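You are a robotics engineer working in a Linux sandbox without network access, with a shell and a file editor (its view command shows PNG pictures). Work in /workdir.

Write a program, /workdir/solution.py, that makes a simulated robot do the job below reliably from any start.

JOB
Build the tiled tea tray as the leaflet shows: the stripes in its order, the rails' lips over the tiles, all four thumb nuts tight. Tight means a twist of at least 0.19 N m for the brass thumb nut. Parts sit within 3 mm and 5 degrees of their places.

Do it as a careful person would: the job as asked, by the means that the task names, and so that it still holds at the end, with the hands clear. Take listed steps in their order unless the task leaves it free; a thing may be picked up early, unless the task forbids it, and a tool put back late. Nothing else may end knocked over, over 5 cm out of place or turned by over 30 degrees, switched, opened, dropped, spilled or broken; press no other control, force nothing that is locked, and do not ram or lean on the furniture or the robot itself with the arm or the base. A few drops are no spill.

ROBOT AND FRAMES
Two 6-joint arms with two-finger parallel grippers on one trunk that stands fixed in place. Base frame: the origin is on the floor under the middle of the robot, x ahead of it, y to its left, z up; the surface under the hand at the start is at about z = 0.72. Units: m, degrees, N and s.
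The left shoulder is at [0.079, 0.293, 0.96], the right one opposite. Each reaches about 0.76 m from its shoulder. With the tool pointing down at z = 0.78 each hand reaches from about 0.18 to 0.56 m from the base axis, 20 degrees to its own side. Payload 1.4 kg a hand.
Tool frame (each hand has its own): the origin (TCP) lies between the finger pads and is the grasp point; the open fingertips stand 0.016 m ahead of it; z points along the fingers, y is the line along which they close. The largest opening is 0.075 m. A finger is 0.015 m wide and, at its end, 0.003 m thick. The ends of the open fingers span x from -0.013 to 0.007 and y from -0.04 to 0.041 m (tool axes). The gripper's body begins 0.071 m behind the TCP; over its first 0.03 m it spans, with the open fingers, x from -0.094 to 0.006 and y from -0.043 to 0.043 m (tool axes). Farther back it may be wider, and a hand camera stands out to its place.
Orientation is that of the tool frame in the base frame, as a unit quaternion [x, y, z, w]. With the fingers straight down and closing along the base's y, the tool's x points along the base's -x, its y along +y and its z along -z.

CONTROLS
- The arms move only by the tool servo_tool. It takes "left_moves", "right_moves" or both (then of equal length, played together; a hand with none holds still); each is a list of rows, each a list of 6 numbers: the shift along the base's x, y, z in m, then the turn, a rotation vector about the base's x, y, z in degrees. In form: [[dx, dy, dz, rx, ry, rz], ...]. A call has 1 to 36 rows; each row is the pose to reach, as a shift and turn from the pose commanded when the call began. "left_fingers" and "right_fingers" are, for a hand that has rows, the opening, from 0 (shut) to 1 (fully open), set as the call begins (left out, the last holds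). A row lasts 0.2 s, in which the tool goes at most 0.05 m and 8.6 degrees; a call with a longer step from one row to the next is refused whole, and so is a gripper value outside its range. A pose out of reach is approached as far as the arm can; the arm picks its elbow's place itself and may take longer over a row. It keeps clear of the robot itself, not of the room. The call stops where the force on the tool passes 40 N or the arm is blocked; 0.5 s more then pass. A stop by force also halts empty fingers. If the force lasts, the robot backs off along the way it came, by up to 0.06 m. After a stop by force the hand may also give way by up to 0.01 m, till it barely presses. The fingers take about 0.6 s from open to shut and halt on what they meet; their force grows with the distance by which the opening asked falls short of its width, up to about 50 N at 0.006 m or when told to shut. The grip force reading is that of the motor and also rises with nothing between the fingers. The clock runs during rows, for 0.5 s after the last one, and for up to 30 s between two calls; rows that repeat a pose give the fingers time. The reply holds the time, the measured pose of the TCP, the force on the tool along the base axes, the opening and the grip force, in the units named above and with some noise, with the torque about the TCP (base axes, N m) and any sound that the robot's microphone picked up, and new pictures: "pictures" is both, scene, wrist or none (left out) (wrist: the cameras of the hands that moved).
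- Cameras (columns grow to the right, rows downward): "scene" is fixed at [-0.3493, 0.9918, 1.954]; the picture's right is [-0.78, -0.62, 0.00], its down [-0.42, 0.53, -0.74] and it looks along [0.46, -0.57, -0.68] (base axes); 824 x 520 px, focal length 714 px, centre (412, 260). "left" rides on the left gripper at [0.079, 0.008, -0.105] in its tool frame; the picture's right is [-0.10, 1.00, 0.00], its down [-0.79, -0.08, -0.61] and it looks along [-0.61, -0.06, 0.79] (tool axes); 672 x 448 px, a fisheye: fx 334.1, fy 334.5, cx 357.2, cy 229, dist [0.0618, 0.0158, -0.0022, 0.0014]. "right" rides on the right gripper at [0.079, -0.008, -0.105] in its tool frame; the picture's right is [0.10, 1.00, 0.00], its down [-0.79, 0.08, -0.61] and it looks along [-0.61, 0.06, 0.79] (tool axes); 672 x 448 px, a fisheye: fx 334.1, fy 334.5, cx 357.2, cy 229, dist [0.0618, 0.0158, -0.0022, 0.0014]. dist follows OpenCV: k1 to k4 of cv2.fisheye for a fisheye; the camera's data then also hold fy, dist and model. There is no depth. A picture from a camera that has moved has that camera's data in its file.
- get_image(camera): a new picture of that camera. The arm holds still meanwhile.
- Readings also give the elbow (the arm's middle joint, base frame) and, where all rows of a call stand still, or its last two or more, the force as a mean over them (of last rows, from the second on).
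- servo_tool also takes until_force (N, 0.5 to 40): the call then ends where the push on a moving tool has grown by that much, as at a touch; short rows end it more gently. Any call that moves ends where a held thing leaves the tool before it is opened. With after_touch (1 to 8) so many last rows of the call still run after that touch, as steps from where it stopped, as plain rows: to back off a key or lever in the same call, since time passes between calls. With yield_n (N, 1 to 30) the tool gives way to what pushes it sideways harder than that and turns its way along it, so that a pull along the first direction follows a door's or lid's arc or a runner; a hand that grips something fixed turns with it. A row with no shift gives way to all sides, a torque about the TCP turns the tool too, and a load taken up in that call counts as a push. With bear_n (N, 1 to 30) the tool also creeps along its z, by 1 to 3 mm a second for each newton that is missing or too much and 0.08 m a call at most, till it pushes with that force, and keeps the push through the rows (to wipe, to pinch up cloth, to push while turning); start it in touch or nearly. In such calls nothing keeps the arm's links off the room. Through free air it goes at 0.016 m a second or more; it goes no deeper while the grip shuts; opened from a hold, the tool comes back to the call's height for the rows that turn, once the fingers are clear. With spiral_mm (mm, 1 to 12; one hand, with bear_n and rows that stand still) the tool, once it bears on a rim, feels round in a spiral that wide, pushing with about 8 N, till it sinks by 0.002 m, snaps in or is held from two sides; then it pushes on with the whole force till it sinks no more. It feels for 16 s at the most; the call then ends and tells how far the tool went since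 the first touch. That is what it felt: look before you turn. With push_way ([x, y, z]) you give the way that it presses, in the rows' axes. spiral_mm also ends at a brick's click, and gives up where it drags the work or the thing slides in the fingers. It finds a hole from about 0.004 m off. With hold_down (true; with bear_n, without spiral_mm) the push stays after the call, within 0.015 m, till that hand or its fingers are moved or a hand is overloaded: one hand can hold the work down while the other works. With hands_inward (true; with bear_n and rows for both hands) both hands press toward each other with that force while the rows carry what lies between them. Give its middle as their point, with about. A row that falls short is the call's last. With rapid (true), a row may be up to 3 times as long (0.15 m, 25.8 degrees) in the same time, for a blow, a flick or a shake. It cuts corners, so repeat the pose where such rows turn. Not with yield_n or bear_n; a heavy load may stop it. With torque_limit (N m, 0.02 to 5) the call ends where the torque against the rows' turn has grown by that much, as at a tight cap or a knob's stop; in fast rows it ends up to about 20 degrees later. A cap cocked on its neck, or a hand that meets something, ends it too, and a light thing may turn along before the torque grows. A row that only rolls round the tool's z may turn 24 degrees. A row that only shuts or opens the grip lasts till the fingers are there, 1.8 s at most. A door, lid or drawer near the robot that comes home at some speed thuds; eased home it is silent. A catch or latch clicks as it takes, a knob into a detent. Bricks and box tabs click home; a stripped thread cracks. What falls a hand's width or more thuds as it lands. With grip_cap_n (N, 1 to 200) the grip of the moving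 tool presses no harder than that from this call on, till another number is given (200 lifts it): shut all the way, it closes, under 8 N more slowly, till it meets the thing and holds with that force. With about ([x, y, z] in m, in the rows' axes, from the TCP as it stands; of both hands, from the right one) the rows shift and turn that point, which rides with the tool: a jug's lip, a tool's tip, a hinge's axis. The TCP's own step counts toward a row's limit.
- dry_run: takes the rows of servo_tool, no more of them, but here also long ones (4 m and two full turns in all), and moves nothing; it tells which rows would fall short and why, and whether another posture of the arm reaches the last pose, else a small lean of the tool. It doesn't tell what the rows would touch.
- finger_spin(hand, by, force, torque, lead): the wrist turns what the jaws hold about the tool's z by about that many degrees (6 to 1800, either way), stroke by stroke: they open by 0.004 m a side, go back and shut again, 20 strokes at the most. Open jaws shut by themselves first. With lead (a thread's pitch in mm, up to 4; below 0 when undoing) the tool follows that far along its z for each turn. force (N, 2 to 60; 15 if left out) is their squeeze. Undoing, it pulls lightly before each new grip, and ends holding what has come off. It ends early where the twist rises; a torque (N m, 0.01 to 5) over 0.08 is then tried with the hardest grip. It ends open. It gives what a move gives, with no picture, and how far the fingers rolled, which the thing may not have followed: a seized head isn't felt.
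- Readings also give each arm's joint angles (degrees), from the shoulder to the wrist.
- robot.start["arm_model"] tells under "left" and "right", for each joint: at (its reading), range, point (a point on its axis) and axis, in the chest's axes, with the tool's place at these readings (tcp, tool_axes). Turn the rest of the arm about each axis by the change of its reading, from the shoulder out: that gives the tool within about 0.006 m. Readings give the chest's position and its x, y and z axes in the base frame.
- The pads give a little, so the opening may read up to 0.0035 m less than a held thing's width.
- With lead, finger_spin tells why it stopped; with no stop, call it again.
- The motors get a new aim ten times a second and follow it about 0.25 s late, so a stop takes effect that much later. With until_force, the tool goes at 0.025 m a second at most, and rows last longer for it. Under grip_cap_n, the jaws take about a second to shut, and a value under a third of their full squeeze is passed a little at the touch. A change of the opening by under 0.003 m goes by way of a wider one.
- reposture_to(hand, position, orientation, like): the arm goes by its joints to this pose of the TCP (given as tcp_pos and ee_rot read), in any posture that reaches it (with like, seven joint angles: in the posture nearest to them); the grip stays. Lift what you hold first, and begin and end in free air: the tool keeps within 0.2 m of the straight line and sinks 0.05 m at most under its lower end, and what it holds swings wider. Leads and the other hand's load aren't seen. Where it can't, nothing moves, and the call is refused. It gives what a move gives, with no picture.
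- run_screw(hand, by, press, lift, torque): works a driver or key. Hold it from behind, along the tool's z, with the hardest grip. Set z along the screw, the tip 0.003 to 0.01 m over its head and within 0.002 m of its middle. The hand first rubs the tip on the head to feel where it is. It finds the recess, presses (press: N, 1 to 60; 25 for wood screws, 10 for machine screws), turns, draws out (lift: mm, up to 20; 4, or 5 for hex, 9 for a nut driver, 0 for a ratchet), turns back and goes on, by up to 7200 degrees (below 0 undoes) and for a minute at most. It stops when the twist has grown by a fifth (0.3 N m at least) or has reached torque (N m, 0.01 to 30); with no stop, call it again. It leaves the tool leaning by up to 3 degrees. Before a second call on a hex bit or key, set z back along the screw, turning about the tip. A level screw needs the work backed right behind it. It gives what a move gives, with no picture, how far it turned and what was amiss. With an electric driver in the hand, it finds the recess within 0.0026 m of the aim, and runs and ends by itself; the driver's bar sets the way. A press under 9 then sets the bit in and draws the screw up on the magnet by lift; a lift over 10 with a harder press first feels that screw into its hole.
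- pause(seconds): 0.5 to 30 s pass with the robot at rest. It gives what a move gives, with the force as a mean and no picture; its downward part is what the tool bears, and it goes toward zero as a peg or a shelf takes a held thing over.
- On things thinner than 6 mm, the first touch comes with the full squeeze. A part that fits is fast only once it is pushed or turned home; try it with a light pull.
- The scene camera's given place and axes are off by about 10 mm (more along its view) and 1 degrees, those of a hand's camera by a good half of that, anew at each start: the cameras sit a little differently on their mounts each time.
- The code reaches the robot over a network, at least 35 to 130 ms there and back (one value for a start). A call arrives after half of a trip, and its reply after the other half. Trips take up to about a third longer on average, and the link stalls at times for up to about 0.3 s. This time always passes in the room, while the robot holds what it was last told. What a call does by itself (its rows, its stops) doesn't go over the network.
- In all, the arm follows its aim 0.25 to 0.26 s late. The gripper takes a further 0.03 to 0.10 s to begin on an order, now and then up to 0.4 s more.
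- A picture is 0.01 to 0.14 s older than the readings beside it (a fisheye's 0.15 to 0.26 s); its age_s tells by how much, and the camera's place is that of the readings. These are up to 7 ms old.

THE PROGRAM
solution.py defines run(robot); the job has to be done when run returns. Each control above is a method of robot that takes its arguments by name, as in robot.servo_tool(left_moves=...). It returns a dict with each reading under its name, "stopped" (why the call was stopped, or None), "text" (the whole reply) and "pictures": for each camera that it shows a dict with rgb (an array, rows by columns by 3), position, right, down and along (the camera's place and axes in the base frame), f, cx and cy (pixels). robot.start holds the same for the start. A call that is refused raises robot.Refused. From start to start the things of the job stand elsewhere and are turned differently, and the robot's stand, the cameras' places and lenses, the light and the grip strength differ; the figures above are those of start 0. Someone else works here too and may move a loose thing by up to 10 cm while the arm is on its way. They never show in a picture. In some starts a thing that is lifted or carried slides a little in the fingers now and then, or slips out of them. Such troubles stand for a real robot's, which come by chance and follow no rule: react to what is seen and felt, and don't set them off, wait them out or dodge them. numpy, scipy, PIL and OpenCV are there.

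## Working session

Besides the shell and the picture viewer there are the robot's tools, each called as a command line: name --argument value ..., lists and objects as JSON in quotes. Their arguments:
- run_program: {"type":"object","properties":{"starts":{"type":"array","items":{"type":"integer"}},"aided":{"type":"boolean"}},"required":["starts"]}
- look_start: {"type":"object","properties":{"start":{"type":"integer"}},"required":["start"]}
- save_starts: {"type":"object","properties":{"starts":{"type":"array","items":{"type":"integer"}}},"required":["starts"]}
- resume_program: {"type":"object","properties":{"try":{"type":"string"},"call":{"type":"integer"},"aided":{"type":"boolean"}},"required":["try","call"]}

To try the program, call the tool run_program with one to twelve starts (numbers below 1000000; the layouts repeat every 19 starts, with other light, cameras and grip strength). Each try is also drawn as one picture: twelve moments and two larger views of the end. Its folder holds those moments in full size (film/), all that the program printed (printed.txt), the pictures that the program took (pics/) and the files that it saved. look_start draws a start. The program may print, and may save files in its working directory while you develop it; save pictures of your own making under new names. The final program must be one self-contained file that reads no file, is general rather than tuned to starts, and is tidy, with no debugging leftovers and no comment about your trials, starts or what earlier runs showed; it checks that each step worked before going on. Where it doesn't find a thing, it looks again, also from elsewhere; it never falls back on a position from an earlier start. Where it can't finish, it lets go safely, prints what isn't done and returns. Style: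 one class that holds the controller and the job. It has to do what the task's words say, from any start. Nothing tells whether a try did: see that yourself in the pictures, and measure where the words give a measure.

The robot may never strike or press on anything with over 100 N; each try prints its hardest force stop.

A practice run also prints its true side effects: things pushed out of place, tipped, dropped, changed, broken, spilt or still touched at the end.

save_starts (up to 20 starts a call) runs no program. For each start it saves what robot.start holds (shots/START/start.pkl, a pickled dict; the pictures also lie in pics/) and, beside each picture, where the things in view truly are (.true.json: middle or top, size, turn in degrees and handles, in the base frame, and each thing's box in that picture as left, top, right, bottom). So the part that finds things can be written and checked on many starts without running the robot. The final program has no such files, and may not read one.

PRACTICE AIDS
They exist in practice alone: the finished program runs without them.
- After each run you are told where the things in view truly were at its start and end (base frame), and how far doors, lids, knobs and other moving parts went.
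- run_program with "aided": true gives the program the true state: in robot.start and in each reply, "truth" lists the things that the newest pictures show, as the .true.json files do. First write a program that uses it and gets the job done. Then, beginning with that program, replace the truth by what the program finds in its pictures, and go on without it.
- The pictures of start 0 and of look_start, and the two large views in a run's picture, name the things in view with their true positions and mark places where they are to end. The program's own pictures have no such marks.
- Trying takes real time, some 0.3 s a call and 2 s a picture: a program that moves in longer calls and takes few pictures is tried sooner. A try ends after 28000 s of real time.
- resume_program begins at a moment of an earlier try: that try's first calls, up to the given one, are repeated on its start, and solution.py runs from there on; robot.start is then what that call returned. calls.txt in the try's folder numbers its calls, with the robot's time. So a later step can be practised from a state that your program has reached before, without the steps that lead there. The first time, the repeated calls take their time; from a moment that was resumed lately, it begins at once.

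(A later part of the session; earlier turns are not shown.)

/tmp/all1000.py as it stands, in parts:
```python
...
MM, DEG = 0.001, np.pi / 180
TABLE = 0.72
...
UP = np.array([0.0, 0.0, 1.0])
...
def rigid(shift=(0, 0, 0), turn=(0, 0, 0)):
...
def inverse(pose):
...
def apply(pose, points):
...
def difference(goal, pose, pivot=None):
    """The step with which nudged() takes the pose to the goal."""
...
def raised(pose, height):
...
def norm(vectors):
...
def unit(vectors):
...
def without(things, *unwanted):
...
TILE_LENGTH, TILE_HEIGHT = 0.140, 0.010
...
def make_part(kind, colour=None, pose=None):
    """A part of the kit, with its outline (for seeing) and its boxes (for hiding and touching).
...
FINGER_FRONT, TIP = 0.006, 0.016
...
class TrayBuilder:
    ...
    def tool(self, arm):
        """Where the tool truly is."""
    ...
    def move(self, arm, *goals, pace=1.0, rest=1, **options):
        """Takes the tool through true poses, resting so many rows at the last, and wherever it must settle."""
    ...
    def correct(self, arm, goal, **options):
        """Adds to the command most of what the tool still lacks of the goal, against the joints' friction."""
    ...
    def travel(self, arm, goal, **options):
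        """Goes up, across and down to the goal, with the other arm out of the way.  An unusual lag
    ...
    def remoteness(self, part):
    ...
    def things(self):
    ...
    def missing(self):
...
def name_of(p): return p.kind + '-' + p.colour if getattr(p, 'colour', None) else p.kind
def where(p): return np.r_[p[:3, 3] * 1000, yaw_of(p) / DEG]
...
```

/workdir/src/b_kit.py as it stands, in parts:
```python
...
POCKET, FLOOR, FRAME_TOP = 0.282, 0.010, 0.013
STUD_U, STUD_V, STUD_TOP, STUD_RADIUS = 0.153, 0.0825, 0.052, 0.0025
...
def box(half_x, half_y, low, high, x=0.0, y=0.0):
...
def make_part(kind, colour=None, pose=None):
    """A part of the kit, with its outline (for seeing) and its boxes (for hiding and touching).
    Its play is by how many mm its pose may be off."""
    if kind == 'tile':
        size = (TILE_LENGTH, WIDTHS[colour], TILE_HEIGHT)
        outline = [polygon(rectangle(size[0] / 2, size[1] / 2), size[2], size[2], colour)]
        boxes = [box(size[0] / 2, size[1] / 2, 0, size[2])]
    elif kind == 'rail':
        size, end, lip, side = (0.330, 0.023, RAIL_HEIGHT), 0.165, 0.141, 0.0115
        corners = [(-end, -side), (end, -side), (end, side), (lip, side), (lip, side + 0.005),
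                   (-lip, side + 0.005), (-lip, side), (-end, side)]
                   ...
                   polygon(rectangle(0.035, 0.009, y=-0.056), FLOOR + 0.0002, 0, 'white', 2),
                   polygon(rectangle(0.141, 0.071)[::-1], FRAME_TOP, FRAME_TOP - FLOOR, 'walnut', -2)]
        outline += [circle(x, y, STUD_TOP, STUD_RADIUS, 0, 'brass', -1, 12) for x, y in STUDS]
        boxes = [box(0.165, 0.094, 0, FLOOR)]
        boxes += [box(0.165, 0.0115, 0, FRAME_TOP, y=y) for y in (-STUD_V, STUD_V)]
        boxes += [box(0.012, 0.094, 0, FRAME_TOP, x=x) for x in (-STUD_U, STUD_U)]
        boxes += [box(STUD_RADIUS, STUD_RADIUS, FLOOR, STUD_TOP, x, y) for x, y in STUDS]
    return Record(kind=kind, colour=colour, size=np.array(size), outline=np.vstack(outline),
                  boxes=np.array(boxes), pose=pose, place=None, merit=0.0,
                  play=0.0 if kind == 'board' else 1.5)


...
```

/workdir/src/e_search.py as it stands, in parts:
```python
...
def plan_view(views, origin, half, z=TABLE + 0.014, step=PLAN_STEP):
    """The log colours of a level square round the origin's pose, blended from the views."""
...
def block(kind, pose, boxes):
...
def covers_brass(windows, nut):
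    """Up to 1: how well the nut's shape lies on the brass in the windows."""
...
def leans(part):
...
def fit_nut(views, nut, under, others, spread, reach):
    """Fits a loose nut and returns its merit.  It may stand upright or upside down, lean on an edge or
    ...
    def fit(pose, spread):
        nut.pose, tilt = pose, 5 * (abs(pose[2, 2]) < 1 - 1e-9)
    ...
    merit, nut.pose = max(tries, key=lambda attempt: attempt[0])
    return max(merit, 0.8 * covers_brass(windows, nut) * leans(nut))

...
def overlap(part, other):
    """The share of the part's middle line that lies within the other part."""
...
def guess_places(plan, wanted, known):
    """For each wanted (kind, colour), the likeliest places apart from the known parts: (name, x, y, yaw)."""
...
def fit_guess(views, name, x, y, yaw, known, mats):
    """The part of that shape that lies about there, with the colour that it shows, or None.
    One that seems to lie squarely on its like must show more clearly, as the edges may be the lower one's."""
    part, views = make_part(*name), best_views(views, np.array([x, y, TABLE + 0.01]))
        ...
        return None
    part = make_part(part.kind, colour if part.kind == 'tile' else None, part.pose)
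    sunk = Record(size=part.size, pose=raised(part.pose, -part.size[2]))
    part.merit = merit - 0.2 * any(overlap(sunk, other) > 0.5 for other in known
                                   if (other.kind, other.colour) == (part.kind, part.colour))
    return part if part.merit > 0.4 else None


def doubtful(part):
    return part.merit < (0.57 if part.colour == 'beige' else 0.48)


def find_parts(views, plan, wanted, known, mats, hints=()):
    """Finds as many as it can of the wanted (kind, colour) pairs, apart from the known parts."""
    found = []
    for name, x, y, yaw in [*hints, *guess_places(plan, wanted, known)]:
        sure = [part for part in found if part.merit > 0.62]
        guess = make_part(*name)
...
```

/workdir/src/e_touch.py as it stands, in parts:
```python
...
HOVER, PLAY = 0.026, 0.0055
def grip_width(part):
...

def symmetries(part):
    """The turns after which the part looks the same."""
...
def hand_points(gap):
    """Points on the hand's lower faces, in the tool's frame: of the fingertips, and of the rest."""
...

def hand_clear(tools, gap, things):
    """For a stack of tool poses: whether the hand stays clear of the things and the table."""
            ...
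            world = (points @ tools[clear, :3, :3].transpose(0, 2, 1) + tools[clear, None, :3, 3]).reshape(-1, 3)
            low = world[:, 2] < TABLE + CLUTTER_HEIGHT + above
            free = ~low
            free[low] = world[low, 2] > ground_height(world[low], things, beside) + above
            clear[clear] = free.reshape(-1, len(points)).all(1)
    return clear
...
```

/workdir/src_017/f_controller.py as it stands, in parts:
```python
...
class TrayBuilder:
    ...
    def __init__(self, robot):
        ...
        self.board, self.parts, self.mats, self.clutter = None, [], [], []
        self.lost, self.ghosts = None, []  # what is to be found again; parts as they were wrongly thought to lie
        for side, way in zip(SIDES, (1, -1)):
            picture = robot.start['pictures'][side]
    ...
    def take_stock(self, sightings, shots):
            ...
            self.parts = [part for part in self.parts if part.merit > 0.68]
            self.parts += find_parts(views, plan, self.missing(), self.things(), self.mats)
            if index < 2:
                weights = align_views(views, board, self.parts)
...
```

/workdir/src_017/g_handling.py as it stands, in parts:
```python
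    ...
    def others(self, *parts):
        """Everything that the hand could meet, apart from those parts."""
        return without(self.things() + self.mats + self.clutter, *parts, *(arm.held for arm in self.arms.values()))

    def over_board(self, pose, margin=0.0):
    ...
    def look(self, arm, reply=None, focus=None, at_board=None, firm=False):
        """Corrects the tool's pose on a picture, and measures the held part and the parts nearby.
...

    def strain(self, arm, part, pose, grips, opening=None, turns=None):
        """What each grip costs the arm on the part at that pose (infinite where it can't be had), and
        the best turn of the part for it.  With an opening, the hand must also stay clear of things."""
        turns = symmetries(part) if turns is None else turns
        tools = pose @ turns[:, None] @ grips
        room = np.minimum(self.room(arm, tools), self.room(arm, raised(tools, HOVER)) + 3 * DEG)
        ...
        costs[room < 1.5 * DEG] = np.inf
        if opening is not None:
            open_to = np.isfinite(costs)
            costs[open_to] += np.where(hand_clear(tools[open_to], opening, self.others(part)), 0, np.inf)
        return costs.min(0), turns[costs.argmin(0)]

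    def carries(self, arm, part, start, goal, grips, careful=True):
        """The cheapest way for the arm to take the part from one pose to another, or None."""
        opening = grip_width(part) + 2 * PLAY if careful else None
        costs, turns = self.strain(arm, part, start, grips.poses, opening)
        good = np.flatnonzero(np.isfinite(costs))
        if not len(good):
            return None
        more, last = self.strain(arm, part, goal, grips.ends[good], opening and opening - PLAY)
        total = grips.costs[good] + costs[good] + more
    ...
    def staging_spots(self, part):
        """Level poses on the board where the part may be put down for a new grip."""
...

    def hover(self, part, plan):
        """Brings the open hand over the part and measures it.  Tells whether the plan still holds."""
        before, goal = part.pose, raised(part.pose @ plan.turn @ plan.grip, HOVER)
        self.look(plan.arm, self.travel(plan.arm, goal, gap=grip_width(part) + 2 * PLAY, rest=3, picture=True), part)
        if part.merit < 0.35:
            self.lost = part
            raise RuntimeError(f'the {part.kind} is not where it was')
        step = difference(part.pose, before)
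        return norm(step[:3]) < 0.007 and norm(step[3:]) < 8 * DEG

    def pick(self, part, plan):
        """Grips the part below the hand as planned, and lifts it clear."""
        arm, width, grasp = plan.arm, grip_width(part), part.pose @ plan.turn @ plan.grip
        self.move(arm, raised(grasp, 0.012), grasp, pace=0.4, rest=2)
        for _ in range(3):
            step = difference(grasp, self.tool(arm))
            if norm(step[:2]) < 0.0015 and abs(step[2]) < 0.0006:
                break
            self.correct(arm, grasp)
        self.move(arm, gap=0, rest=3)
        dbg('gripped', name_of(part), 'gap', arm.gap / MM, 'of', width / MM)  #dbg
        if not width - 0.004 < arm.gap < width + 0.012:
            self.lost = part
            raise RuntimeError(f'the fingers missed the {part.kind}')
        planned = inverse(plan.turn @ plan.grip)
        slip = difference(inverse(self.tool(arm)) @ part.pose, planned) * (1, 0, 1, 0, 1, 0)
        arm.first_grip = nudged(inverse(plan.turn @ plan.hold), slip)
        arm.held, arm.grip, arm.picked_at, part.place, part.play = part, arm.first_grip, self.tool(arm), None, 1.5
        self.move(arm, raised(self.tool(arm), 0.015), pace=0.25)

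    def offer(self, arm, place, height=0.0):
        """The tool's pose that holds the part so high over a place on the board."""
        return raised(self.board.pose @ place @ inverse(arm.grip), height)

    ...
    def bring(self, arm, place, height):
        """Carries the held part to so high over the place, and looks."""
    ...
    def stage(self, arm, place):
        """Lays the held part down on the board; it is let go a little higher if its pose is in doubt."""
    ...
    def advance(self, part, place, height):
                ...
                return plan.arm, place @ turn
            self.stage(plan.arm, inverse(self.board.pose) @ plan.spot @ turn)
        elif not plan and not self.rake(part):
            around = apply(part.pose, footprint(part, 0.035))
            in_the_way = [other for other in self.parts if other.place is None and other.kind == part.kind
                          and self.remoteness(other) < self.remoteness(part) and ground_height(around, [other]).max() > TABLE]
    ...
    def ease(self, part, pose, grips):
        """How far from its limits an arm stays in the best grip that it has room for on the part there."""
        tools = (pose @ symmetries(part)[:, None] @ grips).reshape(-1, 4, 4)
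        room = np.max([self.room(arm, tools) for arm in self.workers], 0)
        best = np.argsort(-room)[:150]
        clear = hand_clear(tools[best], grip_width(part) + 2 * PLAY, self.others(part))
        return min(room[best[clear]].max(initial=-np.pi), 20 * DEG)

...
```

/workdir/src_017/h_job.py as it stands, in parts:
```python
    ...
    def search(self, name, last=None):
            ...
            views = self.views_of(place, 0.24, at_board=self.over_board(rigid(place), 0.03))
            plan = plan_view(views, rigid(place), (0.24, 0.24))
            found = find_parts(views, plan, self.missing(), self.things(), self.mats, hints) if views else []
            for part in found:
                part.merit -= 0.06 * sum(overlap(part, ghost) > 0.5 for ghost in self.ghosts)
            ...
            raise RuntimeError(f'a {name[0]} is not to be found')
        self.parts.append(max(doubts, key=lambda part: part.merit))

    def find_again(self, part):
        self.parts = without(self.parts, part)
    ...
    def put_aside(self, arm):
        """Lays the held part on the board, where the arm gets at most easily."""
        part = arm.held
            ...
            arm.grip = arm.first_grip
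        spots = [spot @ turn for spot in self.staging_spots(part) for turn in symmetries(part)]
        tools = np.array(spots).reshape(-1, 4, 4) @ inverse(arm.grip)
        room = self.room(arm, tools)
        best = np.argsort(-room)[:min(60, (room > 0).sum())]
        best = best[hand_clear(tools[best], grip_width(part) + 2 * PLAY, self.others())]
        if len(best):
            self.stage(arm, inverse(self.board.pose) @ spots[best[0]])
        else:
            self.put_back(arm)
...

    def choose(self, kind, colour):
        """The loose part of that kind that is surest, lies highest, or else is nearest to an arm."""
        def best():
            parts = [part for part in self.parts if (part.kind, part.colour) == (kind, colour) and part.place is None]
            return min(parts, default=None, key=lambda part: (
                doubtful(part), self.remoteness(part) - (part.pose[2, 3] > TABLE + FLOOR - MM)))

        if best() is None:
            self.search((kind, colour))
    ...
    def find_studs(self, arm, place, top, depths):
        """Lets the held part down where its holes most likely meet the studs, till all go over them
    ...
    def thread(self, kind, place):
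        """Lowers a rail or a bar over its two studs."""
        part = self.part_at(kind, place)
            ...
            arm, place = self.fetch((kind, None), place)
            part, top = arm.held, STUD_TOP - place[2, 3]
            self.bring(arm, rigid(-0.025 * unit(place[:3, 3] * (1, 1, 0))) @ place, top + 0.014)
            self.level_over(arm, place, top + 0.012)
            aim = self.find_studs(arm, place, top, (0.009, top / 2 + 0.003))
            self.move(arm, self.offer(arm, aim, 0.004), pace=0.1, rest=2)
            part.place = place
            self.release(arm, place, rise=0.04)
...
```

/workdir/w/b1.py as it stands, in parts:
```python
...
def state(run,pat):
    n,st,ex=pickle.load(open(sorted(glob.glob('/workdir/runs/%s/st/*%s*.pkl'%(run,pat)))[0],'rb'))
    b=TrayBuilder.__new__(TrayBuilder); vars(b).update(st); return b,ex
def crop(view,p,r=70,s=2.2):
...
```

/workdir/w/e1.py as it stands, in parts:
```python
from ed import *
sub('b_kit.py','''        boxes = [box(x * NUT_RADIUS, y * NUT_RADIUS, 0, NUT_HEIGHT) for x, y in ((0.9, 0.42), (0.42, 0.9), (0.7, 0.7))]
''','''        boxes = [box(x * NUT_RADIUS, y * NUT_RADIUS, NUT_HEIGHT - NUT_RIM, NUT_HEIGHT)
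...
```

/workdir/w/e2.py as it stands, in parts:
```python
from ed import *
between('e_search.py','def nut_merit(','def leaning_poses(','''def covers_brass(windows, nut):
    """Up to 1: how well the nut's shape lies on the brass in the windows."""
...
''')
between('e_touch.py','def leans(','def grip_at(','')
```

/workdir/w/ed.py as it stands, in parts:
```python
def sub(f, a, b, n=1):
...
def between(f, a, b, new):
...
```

```bash
cd /workdir; cat > w/blk.py <<'E'
"descents in pick: z lag of the first move after PLAN"
import glob,re,sys
for f in sorted(glob.glob('/workdir/runs/%s_start*/log.txt'%sys.argv[1])):
    L=open(f).read().split('\n'); zs=[]
    for i,l in enumerate(L):
        if ' PLAN ' in l and i+1<len(L) and ' lag [' in L[i+1]:
            z=float(L[i+1].split('lag [')[1].split()[2]); F=L[i+1].split(' F [')[1].split(']')[0]; zs.append(z)
            if z>2.2:
                more=[x.split('lag [')[1].split()[2] for x in L[i+2:i+5] if ' lag [' in x]
                print(f.split('/')[3],l[:110],'| z',z,'F',F,more)
E
python w/blk.py 017; python w/blk.py 015
```

```text
017_start107  219  545.1 PLAN tile-black [684.7 314.4 720.0 -50.1] left cost 4.36 off -46.51 rot [13.8 -23.9 -2.9] spot [42 | z 2.9 F 0.6 -0.4 4.3 ['4.6', '6.2', '7.3']
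017_start109  301  777.0 PLAN bar [597.3 -351.7 728.0 -0.0] right cost 4.20 off -66.51 rot [0.0 -24.0 0.0] spot None | z 2.5 F -1.6 -0.2 1.5 ['1.9', '1.8']
017_start109  496 1402.7 PLAN nut [456.9 -351.3 728.0 0.0] right cost 0.00 off 0.00 rot [0.0 0.0 0.0] spot None | z 2.7 F 0.7 0.3 0.2 ['1.9', '1.8']
017_start112  739 2247.9 PLAN nut [434.0 -113.9 740.0 0.0] right cost 0.00 off 0.00 rot [0.0 0.0 0.0] spot None | z 2.4 F 0.0 0.5 0.7 ['0.9', '0.5', '0.1']
017_start113  156  394.1 PLAN tile-white [466.0 257.6 728.0 1.2] left cost 0.41 off -40.00 rot [0.0 0.0 0.0] spot None | z 4.5 F 3.8 -0.9 14.1 ['7.6', '10.5', '11.9']
017_start115  100  284.4 PLAN tile-black [592.3 9.4 728.0 -41.3] right cost 6.67 off -55.46 rot [16.6 -22.1 10.8] spot [427 | z 2.5 F 2.6 1.7 5.9 ['4.3', '5.6', '6.9']
017_start115  124  336.5 PLAN tile-white [587.5 -38.5 728.0 -40.8] right cost 3.57 off -46.51 rot [6.9 -24.0 -1.5] spot [41 | z 2.4 F 4.4 2.9 2.3 ['3.9', '4.4', '5.4']
017_start115  136  370.7 PLAN tile-white [584.8 -39.1 728.0 139.4] right cost 3.10 off -36.51 rot [6.9 -24.0 -1.5] spot [41 | z 2.3 F -4.1 -3.1 3.1 ['3.4', '4.5', '4.8']
017_start115  215  585.8 PLAN tile-white [646.4 -85.8 728.0 -42.1] right cost 8.44 off -6.71 rot [14.5 -29.6 25.3] spot [41 | z 2.8 F -3.0 -1.7 3.1 ['4.1', '5.3', '6.4']
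017_start117  191  438.1 PLAN tile-grey [655.8 310.9 720.0 -80.8] left cost 6.33 off -50.94 rot [13.9 -1.7 -13.9] spot [428 | z 2.6 F -4.5 -0.4 4.2 ['4.1', '5.3', '6.1']
017_start117  203  478.2 PLAN tile-grey [662.9 335.5 720.0 108.3] left cost 8.25 off -41.82 rot [13.7 -3.4 -27.9] spot [428 | z 8.7 F 0.6 -1.1 12.1 ['13.7', '18.5', '22.2']
017_start117  221  548.0 PLAN tile-grey [665.8 330.4 720.0 115.8] left cost 5.06 off -44.41 rot [13.9 -15.9 -2.0] spot [428 | z 2.7 F -2.2 -1.5 2.7 ['4.2', '5.5', '6.3']
015_start102   29  145.5 PLAN tile-white [440.8 367.5 728.0 -0.5] left cost 0.04 off -20.00 rot [0.0 0.0 0.0] spot None | z 3.5 F 0.1 -0.1 1.4 ['3.0', '2.8', '2.6']
015_start104   42  168.8 PLAN tile-grey [431.3 235.3 728.0 0.7] left cost 0.10 off -20.00 rot [0.0 0.0 0.0] spot None | z 2.5 F -0.6 0.1 1.2 ['1.4', '0.8', '0.9']
015_start105  186  419.2 PLAN tile-grey [656.3 86.0 724.2 -81.0] left cost 6.08 off -48.48 rot [13.6 -31.8 -3.9] spot [476. | z 2.7 F -7.9 2.2 0.7 ['-0.4', '-0.3', '0.7']
015_start105  230  529.4 PLAN tile-white [477.4 -41.3 740.0 -27.8] right cost 0.28 off -20.00 rot [0.0 0.0 0.0] spot None | z 2.9 F 0.5 0.3 1.3 ['0.3', '0.4', '0.2']
015_start105  506 1393.5 PLAN nut [453.1 -16.5 740.0 -0.0] left cost 0.29 off -2.23 rot [0.0 -8.0 0.0] spot None | z 2.4 F -0.3 -0.3 1.2 ['2.1', '2.0']
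015_start105  586 1608.2 PLAN nut [480.2 -47.4 740.0 107.9] left cost 0.72 off -4.41 rot [0.0 -16.0 0.0] spot None | z 3.3 F -1.6 0.6 1.5 ['2.4', '2.5']
015_start96   80  217.7 PLAN tile-beige [570.7 -113.5 728.0 -45.1] right cost 1.21 off -34.41 rot [0.0 -16.0 0.0] spot Non | z 2.7 F -2.8 -1.3 0.5 ['3.0', '3.3', '1.8']
015_start96  104  278.8 PLAN tile-black [616.2 -34.0 728.0 135.6] right cost 6.58 off -58.48 rot [13.6 -31.8 -3.9] spot [4 | z 2.7 F 2.8 2.9 3.8 ['4.6', '5.9', '7.0']
015_start98  119  298.5 PLAN tile-white [535.8 288.6 728.0 -0.3] left cost 0.09 off -20.00 rot [0.0 0.0 0.0] spot None | z 2.3 F -0.8 1.0 1.2 ['0.6', '0.2', '-0.9']
015_start98  164  382.1 PLAN tile-grey [654.7 313.2 720.0 -80.7] left cost 4.90 off -34.41 rot [13.9 -15.9 -2.0] spot [427 | z 3.0 F 0.4 1.1 2.9 ['4.8', '6.2', '7.5']
```

```bash
cd /workdir/w; cat > e3.py <<'E'
from ed import *
# sure flag
sub('b_kit.py','''    Its play is by how many mm its pose may be off."""''','''    Its play is by how many mm its pose may be off; its merit is how clearly it was last seen."""''')
sub('b_kit.py','place=None, merit=0.0,','place=None, merit=0.0, sure=False,')
sub('e_search.py','''    return part.merit < (0.57 if part.colour == 'beige' else 0.48)''','''    return not part.sure and part.merit < (0.57 if part.colour == 'beige' else 0.48)''')
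sub('e_search.py','''    return max(merit, 0.8 * covers_brass(windows, nut) * leans(nut))''','''    return max(merit, 0.8 * covers_brass(windows, nut) * (leans(nut) or len(views) > 1))''')
# openings by grip
sub('e_touch.py','''def symmetries(part):''','''def opening(part, grips, play=PLAY):
    """How wide the fingers must be open to come to those grips with so much play on either side."""
    skew = np.arcsin(np.abs(grips[..., 0, 1])) * (part.kind != 'nut')
    return (grip_width(part) + 2 * play + 0.016 * np.sin(skew)) / np.cos(skew)


def symmetries(part):''')
between('e_touch.py','def hand_clear(','            low = world','''def hand_clear(tools, gaps, things):
    """For a stack of tool poses: whether the hand, open by those gaps, stays clear of the things and the table."""
    clear, gaps = np.ones(len(tools), bool), np.broadcast_to(gaps, len(tools))
    for shut, wide, beside, above in zip(hand_points(0.0), hand_points(1.0), (0.0012, 0.004), (0.0004, 0.003)):
        if clear.any():
            points = shut + gaps[clear, None, None] * (wide - shut)
            world = (points @ tools[clear, :3, :3].transpose(0, 2, 1) + tools[clear, None, :3, 3]).reshape(-1, 3)
''')
sub('e_touch.py','free.reshape(-1, len(points))','free.reshape(-1, len(shut))')
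sub('g_handling.py','''    def strain(self, arm, part, pose, grips, opening=None, turns=None):
        """What each grip costs the arm on the part at that pose (infinite where it can't be had), and
        the best turn of the part for it.  With an opening, the hand must also stay clear of things."""
        turns = symmetries(part) if turns is None else turns
''','''    def strain(self, arm, part, pose, grips, play=None):
        """What each grip costs the arm on the part at that pose (infinite where it can't be had), and
        the best turn of the part for it.  With a play, the open hand must also stay clear of things."""
        turns = symmetries(part)
''')
sub('g_handling.py','''        if opening is not None:
            open_to = np.isfinite(costs)
            costs[open_to] += np.where(hand_clear(tools[open_to], opening, self.others(part)), 0, np.inf)
''','''        if play:
            good, gaps = np.isfinite(costs), np.broadcast_to(opening(part, grips, play), costs.shape)
            costs[good] += np.where(hand_clear(tools[good], gaps[good], self.others(part)), 0, np.inf)
''')
sub('g_handling.py','''        opening = grip_width(part) + 2 * PLAY if careful else None
        costs, turns = self.strain(arm, part, start, grips.poses, opening)
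''','''        costs, turns = self.strain(arm, part, start, grips.poses, careful * PLAY)
''')
sub('g_handling.py','opening and opening - PLAY)','careful * PLAY / 2)')
sub('g_handling.py','''        opening = grip_width(part) + 2 * PLAY
        costs = np.min([self.strain(arm, part, part.pose, grips.poses, opening)[0]''','''        costs = np.min([self.strain(arm, part, part.pose, grips.poses, PLAY)[0]''')
between('g_handling.py','    def hover(','        self.move(arm, gap=0, rest=3)','''    def hover(self, part, plan):
        """Brings the open hand over the part and measures it.  Tells whether the plan still holds."""
        before, goal = part.pose, raised(part.pose @ plan.turn @ plan.grip, HOVER)
        self.look(plan.arm, self.travel(plan.arm, goal, gap=opening(part, plan.grip), rest=3, picture=True), part)
        if part.merit < 0.35:
            self.lost = part
            raise RuntimeError(f'the {part.kind} is not where it was')
        step, grasp = difference(part.pose, before), part.pose @ plan.turn @ plan.grip
        clear = hand_clear(raised(grasp[None], MM), opening(part, plan.grip, PLAY - MM / 2), self.others(part))[0]
        return clear and norm(step[:3]) < 0.007 and norm(step[3:]) < 8 * DEG

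    def descend(self, arm, grasp, depth):
        """Lowers the open hand to the grasp.  Tells whether it gets deep enough: the fingers may
        come to rest on the ground a little early, but not on the top of anything."""
        self.move(arm, raised(grasp, 0.012), grasp, pace=0.4, rest=2)
        for index in range(3):
            step = difference(grasp, self.tool(arm))
            resting = difference(arm.read, arm.command)[2] > 0.0035
            if resting or norm(step[:2]) < 0.0015 and abs(step[2]) < 0.0006:
                break
            self.correct(arm, grasp)
        return depth + difference(grasp, self.tool(arm))[2] > 0.0015

    def pick(self, part, plan):
        """Grips the part below the hand as planned, and lifts it clear."""
        arm, width, grasp = plan.arm, grip_width(part), part.pose @ plan.turn @ plan.grip
        tips = apply(grasp, [(0, way * arm.gap / 2, TIP) for way in (-1, 1)])
        top = apply(part.pose, part.size[2] / 2 * UP)[2] + part.size[2] / 2
        if not self.descend(arm, grasp, top - tips[:, 2].mean()):
            self.lost = part
            self.clutter += [block('clutter', rigid(tip), [box(0.003, 0.003, 0, 0.004)]) for tip in tips]
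            raise RuntimeError(f'something beside the {part.kind} is in the way of the fingers')
''')
sub('g_handling.py','''        arm.held, arm.grip, arm.picked_at, part.place, part.play = part, arm.first_grip, self.tool(arm), None, 1.5
''','''        arm.held, arm.grip, arm.picked_at = part, arm.first_grip, self.tool(arm)
        part.place, part.play, part.sure = None, 1.5, True
''')
sub('g_handling.py','''            self.stage(plan.arm, inverse(self.board.pose) @ plan.spot @ turn)
''','''            self.stage(plan.arm, inverse(self.board.pose) @ plan.spot @ turn)
            if part.kind == 'nut' and part.merit < 0.68:
                self.find_again(part)
''')
sub('g_handling.py','''        tools = (pose @ symmetries(part)[:, None] @ grips).reshape(-1, 4, 4)
        room = np.max([self.room(arm, tools) for arm in self.workers], 0)
        best = np.argsort(-room)[:150]
        clear = hand_clear(tools[best], grip_width(part) + 2 * PLAY, self.others(part))
''','''        tools = (pose @ symmetries(part)[:, None] @ grips).reshape(-1, 4, 4)
        room = np.max([self.room(arm, tools) for arm in self.workers], 0)
        best = np.argsort(-room)[:150]
        clear = hand_clear(tools[best], opening(part, grips[best % len(grips)]), self.others(part))
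''')
# choose, put_aside, thread
between('h_job.py','    def choose(','        if best() is None','''    def choose(self, kind, colour):
        """The loose part of that kind that lies on the board, else the surest and nearest to an arm."""
        def best():
            parts = [part for part in self.parts if (part.kind, part.colour) == (kind, colour) and part.place is None]
            return min(parts, default=None, key=lambda part: (
                not self.over_board(part.pose), doubtful(part), self.remoteness(part)))

''')
sub('h_job.py','''        self.parts.append(max(doubts, key=lambda part: part.merit))
''','''        self.parts.append(max(doubts, key=lambda part: part.merit))
        self.parts[-1].sure = True
''')
sub('h_job.py','''        """Lays the held part on the board, where the arm gets at most easily."""''','''        """Lays the held part on the board within easy reach: on the tiles, or else far from the next ones."""''')
sub('h_job.py','''        spots = [spot @ turn for spot in self.staging_spots(part) for turn in symmetries(part)]
        tools = np.array(spots).reshape(-1, 4, 4) @ inverse(arm.grip)
        room = self.room(arm, tools)
        best = np.argsort(-room)[:min(60, (room > 0).sum())]
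        best = best[hand_clear(tools[best], grip_width(part) + 2 * PLAY, self.others())]
        if len(best):
            self.stage(arm, inverse(self.board.pose) @ spots[best[0]])
''','''        spots = np.array([spot @ turn for spot in self.staging_spots(part) for turn in symmetries(part)]).reshape(-1, 4, 4)
        tools, places = spots @ inverse(arm.grip), inverse(self.board.pose) @ spots
        room, away = self.room(arm, tools), np.where(places[:, 2, 3] > FLOOR + 0.005, 0.2, places[:, 0, 3])
        best = np.argsort(-np.minimum(room, 10 * DEG) - away + (room < 0))[:min(60, (room > 0).sum())]
        best = best[hand_clear(tools[best], grip_width(part) + 2 * PLAY, self.others())]
        if len(best):
            self.stage(arm, places[best[0]])
''')
sub('h_job.py','''        """Lowers a rail or a bar over its two studs."""''','''        """Lowers a rail or a bar over its two studs.  A rail is drawn outward, to pass the tiles' ends."""''')
sub('h_job.py','''            part, top = arm.held, STUD_TOP - place[2, 3]
            self.bring(arm, rigid(-0.025 * unit(place[:3, 3] * (1, 1, 0))) @ place, top + 0.014)
''','''            part, top, outward = arm.held, STUD_TOP - place[2, 3], unit(place[:3, 3] * (1, 1, 0))
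            self.bring(arm, rigid(-0.025 * outward) @ place, top + 0.014)
''')
sub('h_job.py','''            aim = self.find_studs(arm, place, top, (0.009, top / 2 + 0.003))
            self.move(arm, self.offer(arm, aim, 0.004), pace=0.1, rest=2)
''','''            aim = rigid(0.003 * outward * (kind == 'rail')) @ self.find_studs(arm, place, top, (0.009, top / 2 + 0.003))
            self.move(arm, self.offer(arm, aim, 0.4 * top), self.offer(arm, aim, 0.003), pace=0.1, rest=2)
''')
E
python e3.py; cat > c8.py <<'E'
from v import *
from b1 import state
import lib,time
def scan(run,pat,z,hints=()):
    b,(views,place)=state(run,pat)
    for p in b.things(): p.sure=False
    t=time.time(); plan=plan_view(views,rigid(place),(0.24,0.24),TABLE+z)
    found=find_parts(views,plan,b.missing(),b.things(),b.mats)
    print(run,pat,z,b.missing(),[(name_of(p),where(p.pose),round(p.merit,2)) for p in found],'%.1fs'%(time.time()-t))
    return b,views,plan
if __name__=='__main__':
    ims=[]
    for z in (.014,.028):
        b,views,plan=scan('017_start117','0242_scan',z)
        ims.append(cv2.resize(np.clip(np.exp(plan.colour[...,0])*140,0,255).astype(np.uint8)[::-1,::-1],None,fx=2,fy=2))
        print([(g[0][1],np.round(np.r_[g[1]*1000,g[2]*1000,g[3]/DEG%180]).tolist()) for g in guess_places(plan,b.missing(),b.things())])
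    cv2.imwrite('a.png',np.hstack(ims))
E
OMP_NUM_THREADS=1 python c8.py
```

```text
017_start117 0242_scan 0.014 [('tile', 'grey')] [] 1.0s
[('grey', [433.0, 3.0, 0.0]), ('grey', [405.0, 4.0, 3.0]), ('grey', [428.0, 50.0, 165.0]), ('grey', [429.0, 149.0, 0.0]), ('grey', [425.0, 56.0, 150.0]), ('grey', [429.0, 53.0, 0.0]), ('grey', [447.0, 46.0, 162.0]), ('grey', [457.0, 53.0, 0.0]), ('grey', [395.0, 70.0, 159.0]), ('grey', [431.0, 34.0, 162.0]), ('grey', [404.0, 60.0, 171.0]), ('grey', [408.0, 59.0, 141.0]), ('grey', [435.0, 102.0, 3.0])]
017_start117 0242_scan 0.028 [('tile', 'grey')] [('tile-grey', array([422.26,  43.83, 740.15, 152.16]), 0.74)] 1.3s
[('grey', [424.0, 45.0, 153.0]), ('grey', [409.0, 3.0, 0.0]), ('grey', [421.0, 137.0, 0.0]), ('grey', [438.0, 39.0, 159.0]), ('grey', [422.0, 49.0, 3.0]), ('grey', [385.0, 66.0, 159.0]), ('grey', [424.0, 41.0, 141.0]), ('grey', [417.0, 38.0, 168.0]), ('grey', [402.0, 61.0, 165.0]), ('grey', [385.0, 3.0, 0.0]), ('grey', [388.0, 60.0, 141.0]), ('grey', [432.0, -0.0, 174.0]), ('grey', [441.0, 49.0, 174.0])]
```

View /workdir/w/a.png

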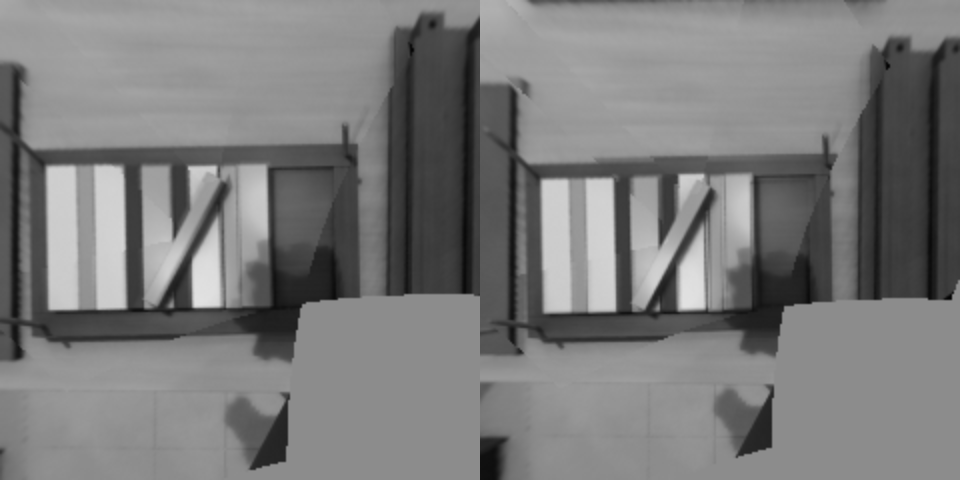

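```bash
cd /workdir/w; cat > e4.py <<'E'
from ed import *
sub('e_search.py','''    """The part of that shape that lies about there, with the colour that it shows, or None.
    One that seems to lie squarely on its like must show more clearly, as the edges may be the lower one's."""''','''    """The part of that shape that lies about there, with the colour that it shows, or None.
    One that seems to lie squarely on its like is none: the edges are the lower one's."""''')
between('e_search.py','''    part = make_part(part.kind, colour if part.kind == 'tile' else None, part.pose)''','def doubtful','''    part = make_part(part.kind, colour if part.kind == 'tile' else None, part.pose)
    part.merit, sunk = merit, Record(size=part.size, pose=raised(part.pose, -part.size[2]))
    return None if any(overlap(sunk, other) > 0.7 for other in known if other.colour == colour) else part


''')
sub('e_search.py','''def find_parts(views, plan, wanted, known, mats, hints=()):
    """Finds as many as it can of the wanted (kind, colour) pairs, apart from the known parts."""
    found = []
    for name, x, y, yaw in [*hints, *guess_places(plan, wanted, known)]:
''','''def find_parts(views, guesses, wanted, known, mats):
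    """Finds as many as it can of the wanted (kind, colour) pairs, apart from the known parts."""
    found = []
    for name, x, y, yaw in guesses:
''')
sub('f_controller.py','''            self.parts += find_parts(views, plan, self.missing(), self.things(), self.mats)
''','''            guesses = guess_places(plan, self.missing(), self.things())
            self.parts += find_parts(views, guesses, self.missing(), self.things(), self.mats)
''')
sub('h_job.py','''            plan = plan_view(views, rigid(place), (0.24, 0.24))
            found = find_parts(views, plan, self.missing(), self.things(), self.mats, hints) if views else []
''','''            plans = [plan_view(views, self.board.pose, (0.21, 0.14), TABLE + FLOOR + 2 * TILE_HEIGHT),
                     plan_view(views, rigid(place), (0.24, 0.24))]
            guesses = hints + [guess for plan in plans if plan.seen.mean() > 0.2
                               for guess in guess_places(plan, self.missing(), self.things())]
            found = find_parts(views, guesses, self.missing(), self.things(), self.mats) if views else []
''')
sub('g_handling.py','''            resting = difference(arm.read, arm.command)[2] > 0.0035
''','''            resting = difference(arm.read, arm.command)[2] > 0.0035 and arm.force[2] > 6
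''')
sub('g_handling.py','''            self.clutter += [block('clutter', rigid(tip)''','''            self.snags += [block('snag', rigid(tip)''')
sub('g_handling.py','''        part.place, part.play, part.sure = None, 1.5, True
''','''        part.place, part.play, part.sure, self.snags = None, 1.5, True, []
''')
sub('g_handling.py','''        return without(self.things() + self.mats + self.clutter, *parts, *(arm.held for arm in self.arms.values()))''','''        held = [arm.held for arm in self.arms.values()]
        return without(self.things() + self.mats + self.clutter + self.snags, *parts, *held)''')
sub('f_controller.py','''        self.lost, self.ghosts = None, []  # what is to be found again; parts as they were wrongly thought to lie
''','''        self.lost = None  # what is to be found again
        self.ghosts = []  # parts as they were wrongly thought to lie
        self.snags = []  # where the fingers have met something unseen
''')
E
python e4.py; sed -i 's/    b=TrayBuilder.__new__(TrayBuilder); vars(b).update(st); return b,ex/    b=TrayBuilder.__new__(TrayBuilder); b.snags=[]; vars(b).update(st)\n    for p in b.things(): p.sure=getattr(p,"sure",False)\n    return b,ex/' b1.py; cat b3.py | head -20; cat mock2.py; cd ..; grep -E "RAKE|PUSH|TROUBLE|STEP|PLAN|scan|stock" runs/017_start114/log.txt | cut -c1-210 | head -60
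```

```text
from lib import *
import lib
def cached(run):
    st,views,plan=pickle.load(open('/workdir/cache/%s.pkl'%run,'rb')); b=TrayBuilder.__new__(TrayBuilder); vars(b).update(st); return b,views,plan
def true_in_model(b,L,name='beige'):
    T=truth(L); B=[t for t in T if 'board' in t['name']][0]
    M=b.board.pose@inverse(flat_pose(*B['centre'][:2],TABLE,B['yaw']*DEG))
    return [M@flat_pose(*t['centre'][:2],t['centre'][2]-.005,(t['yaw']+90)*DEG) for t in T if name in t['name']]
if __name__=='__main__':
  ims=[]
  for run,L in (('014_start76',0),('015_start95',0),('012_start59',2),('014_start78',2),('015_start97',2)):
    b,views,plan=cached(run)
    P=min(true_in_model(b,L),key=lambda P:P[2,3])
    g=[q for q in guess_places(plan,[('tile','beige')],b.things())]
    near=[i for i,q in enumerate(g) if norm(np.array(q[1:3])-P[:2,3])<.02 and abs(wrap(q[3]-yaw_of(P),np.pi))<.15]
    S_=find_strips(plan,[(.14,.03)])[(.14,.03)]; k=(norm(S_[:,1:3]-P[:2,3])<.02)&(np.abs(wrap(S_[:,3]-yaw_of(P),np.pi))<.15)
    p=make_part('tile','beige',P); vs=best_views(views,P[:3,3]); m=fit_loose(vs,p,b.mats,b.things())
    print(run,where(P),'guess rank',near,'strip',S_[k,0].max() if k.any() else None,'fit',round(m,2),where(p.pose),support(vs,p,b.things()),colour_name(top_colours(vs,p,b.things()),['white','beige','mat','walnut']))
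    out=[]
    for v in vs:
"mock on a cached survey: python mock2.py RUN [steps]"
from mock import *
import mock
def cworld(run):
    st,_,_=pickle.load(open('/workdir/cache/%s.pkl'%run,'rb'))
    b=TrayBuilder.__new__(TrayBuilder); vars(b).update(st); b.lost=None; b.ghosts=[]
    for i,p in enumerate(b.parts):
        b.parts[i]=make_part(p.kind,p.colour,p.pose)
    for k,name in enumerate(b.missing()):
        print('missing',name)
        b.parts.append(make_part(*name,pose=b.board.pose@flat_pose(.25 if name[0]!='tile' else -.05,-.13-.04*k,0,0)))
    for p in b.parts: p.merit=.8
    for a in b.arms.values(): a.sure_fix=a.fix=np.eye(4)
    b.board=make_part('board',pose=b.board.pose); b.robot=Mock(b); return b
if __name__=='__main__':
    S.log=True
    b=cworld(sys.argv[1]); t=time.time()
    try: b.carry_on(eval(sys.argv[2]) if len(sys.argv)>2 else range(1,22))
    except Exception as e: print('FAILED',repr(e))
    finally: print('calls',b.robot.n,'pics',b.robot.pics,'sim',b.robot.t,'cpu',time.time()-t)
   0    0.0 STEP 0 the survey of the kit
  28  116.5 stock 17 missing [('tile', 'grey'), ('tile', 'white'), ('tile', 'black')]
  28  116.5 stock 19 missing [('tile', 'grey')]
  28  116.5 stock 18 missing [('tile', 'grey'), ('tile', 'black')]
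  28  116.5 STEP 1 tile 1
  29  150.5 PLAN tile-white [377.4 312.8 728.0 1.2] left cost 0.08 off -20.00 rot [0.0 0.0 0.0] spot None
  42  170.7 STEP 2 tile 2
  43  174.2 PLAN tile-grey [379.5 225.9 728.0 1.2] left cost 0.11 off -20.00 rot [0.0 0.0 0.0] spot None
  57  195.7 STEP 3 tile 3
  58  198.9 PLAN tile-white [380.6 152.6 728.0 1.2] left cost 0.16 off -20.00 rot [0.0 0.0 0.0] spot None
  73  221.3 STEP 4 tile 4
  74  224.8 PLAN tile-black [379.3 192.5 728.0 0.9] left cost 0.15 off -20.00 rot [0.0 0.0 0.0] spot None
 100  273.8 STEP 5 tile 5
 102  282.6 PLAN tile-beige [378.6 266.0 728.0 1.2] left cost 0.20 off -30.00 rot [0.0 0.0 0.0] spot None
 116  305.5 STEP 6 tile 6
 117  310.0 PLAN tile-black [534.3 276.4 728.0 1.0] left cost 0.32 off -22.23 rot [0.0 -8.0 0.0] spot None
 133  346.4 STEP 7 tile 7
 135  356.0 PLAN tile-white [533.1 316.2 728.0 1.3] left cost 0.40 off -32.23 rot [0.0 -8.0 0.0] spot None
 147  377.3 STEP 8 tile 8
 148  381.4 PLAN tile-grey [599.1 122.3 725.9 -20.5] left cost 1.10 off -44.41 rot [0.0 -16.0 0.0] spot None
 162  404.4 STEP 9 tile 9
 164  412.9 scan [661.4 247.6 720.0] found tile-grey [533.0 355.7 728.0 1.1] 0.77 tile-beige [662.1 246.1 719.6 84.9] 0.61 missing [('tile', 'black')]
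 165  445.6 PLAN tile-white [536.0 188.4 728.0 1.1] left cost 1.45 off -54.41 rot [0.0 -16.0 0.0] spot None
 174  463.7 TROUBLE the tile is out of reach
 178  500.8 scan [661.8 246.5 720.0] found tile-beige [662.2 246.0 719.7 84.9] 0.55 missing [('tile', 'beige'), ('tile', 'black')]
 180  516.9 scan [338.9 269.9 720.0] found tile-black [377.4 353.4 727.8 1.0] 0.67 missing [('tile', 'beige')]
 182  532.5 scan [619.5 40.6 720.0] found tile-beige [662.6 246.8 719.9 85.2] 0.57 missing [('tile', 'beige')]
 184  541.4 scan [619.0 240.6 720.0] found tile-beige [662.4 245.7 719.8 84.9] 0.51 missing [('tile', 'beige')]
 186  554.6 scan [458.6 380.2 720.0] found tile-beige [288.3 200.7 719.7 90.9] 0.49 missing [('tile', 'beige')]
 188  567.9 scan [479.1 220.2 720.0] found tile-beige [663.0 246.1 719.8 84.8] 0.42 missing [('tile', 'beige')]
 190  582.0 scan [349.6 19.9 720.0] found missing [('tile', 'beige')]
 193  600.4 scan [340.7 -390.1 720.0] found missing [('tile', 'beige')]
 195  618.2 scan [620.1 -159.4 720.0] found tile-beige [816.9 -65.4 720.4 12.9] 0.45 missing [('tile', 'beige')]
 197  632.0 scan [620.6 -359.4 720.0] found missing [('tile', 'beige')]
 199  645.9 scan [460.9 -499.8 720.0] found missing [('tile', 'beige')]
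 201  659.6 scan [480.5 -339.8 720.0] found missing [('tile', 'beige')]
 203  677.5 scan [350.0 -140.1 720.0] found tile-beige [284.9 -329.6 719.8 90.2] 0.53 missing [('tile', 'beige')]
 206  699.7 scan [662.6 246.8 720.0] found tile-beige [662.4 246.5 720.0 85.0] 0.54 missing [('tile', 'beige')]
 208  714.5 scan [338.9 269.9 720.0] found tile-beige [338.6 114.4 719.0 0.7] 0.54 missing [('tile', 'beige')]
 210  730.0 scan [619.5 40.6 720.0] found tile-beige [662.7 247.1 719.5 85.5] 0.56 missing [('tile', 'beige')]
 212  738.5 scan [619.0 240.6 720.0] found tile-beige [662.6 245.9 719.9 85.0] 0.54 missing [('tile', 'beige')]
 214  751.7 scan [458.6 380.2 720.0] found tile-beige [288.2 201.7 719.6 90.8] 0.50 missing [('tile', 'beige')]
 216  764.4 scan [479.1 220.2 720.0] found tile-beige [662.8 246.0 720.0 84.9] 0.41 missing [('tile', 'beige')]
 218  780.7 scan [349.6 19.9 720.0] found missing [('tile', 'beige')]
 221  800.0 scan [340.7 -390.1 720.0] found missing [('tile', 'beige')]
 223  818.4 scan [620.1 -159.4 720.0] found tile-beige [813.4 -46.1 720.2 14.7] 0.48 missing [('tile', 'beige')]
 225  831.5 scan [620.6 -359.4 720.0] found missing [('tile', 'beige')]
 227  845.9 scan [460.9 -499.8 720.0] found missing [('tile', 'beige')]
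 229  859.7 scan [480.5 -339.8 720.0] found missing [('tile', 'beige')]
 231  877.5 scan [350.0 -140.1 720.0] found tile-beige [284.7 -327.6 719.8 90.1] 0.49 missing [('tile', 'beige')]
 231  877.5 TROUBLE the tile is out of reach
 236  922.4 scan [662.7 247.1 720.0] found tile-beige [662.7 246.2 719.8 84.8] 0.50 missing [('tile', 'beige')]
 238  937.2 scan [338.9 269.9 720.0] found tile-beige [387.2 115.0 719.3 1.0] 0.47 missing [('tile', 'beige')]
 240  952.8 scan [619.5 40.6 720.0] found tile-beige [662.3 246.9 719.5 85.4] 0.51 missing [('tile', 'beige')]
 242  961.0 scan [619.0 240.6 720.0] found tile-beige [662.9 245.6 719.8 85.0] 0.48 missing [('tile', 'beige')]
 244  974.3 scan [458.6 380.2 720.0] found tile-beige [288.1 201.2 719.6 90.9] 0.50 missing [('tile', 'beige')]
 246  986.8 scan [479.1 220.2 720.0] found tile-beige [662.9 245.8 720.3 85.3] 0.34 missing [('tile', 'beige')]
 248 1002.6 scan [349.6 19.9 720.0] found missing [('tile', 'beige')]
 251 1021.1 scan [340.7 -390.1 720.0] found missing [('tile', 'beige')]
 253 1036.4 scan [620.1 -159.4 720.0] found tile-beige [816.9 -64.5 720.3 12.9] 0.45 missing [('tile', 'beige')]
```

```bash
cd /workdir; ls runs/017_start114 runs/017_start114/film | head -40; python - <<'E'
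import cv2,glob,numpy as np
ims=[]
for s in (114,115):
    f=sorted(glob.glob('runs/017_start%d/film/*'%s)); ims.append(cv2.imread(f[0])); print(ims[-1].shape)
cv2.imwrite('w/a.png',np.hstack(ims))
E
```

```text
runs/017_start114:
calls.txt
film
film.png
log.txt
looks.pkl
pics
printed.txt
replies.pkl
solution.py
st

runs/017_start114/film:
00_0s.png
01_61s.png
02_106s.png
03_210s.png
04_327s.png
05_564s.png
06_793s.png
07_1138s.png
08_1414s.png
09_1748s.png
10_2044s.png
11_2401s.png
(400, 640, 3)
(400, 640, 3)
```

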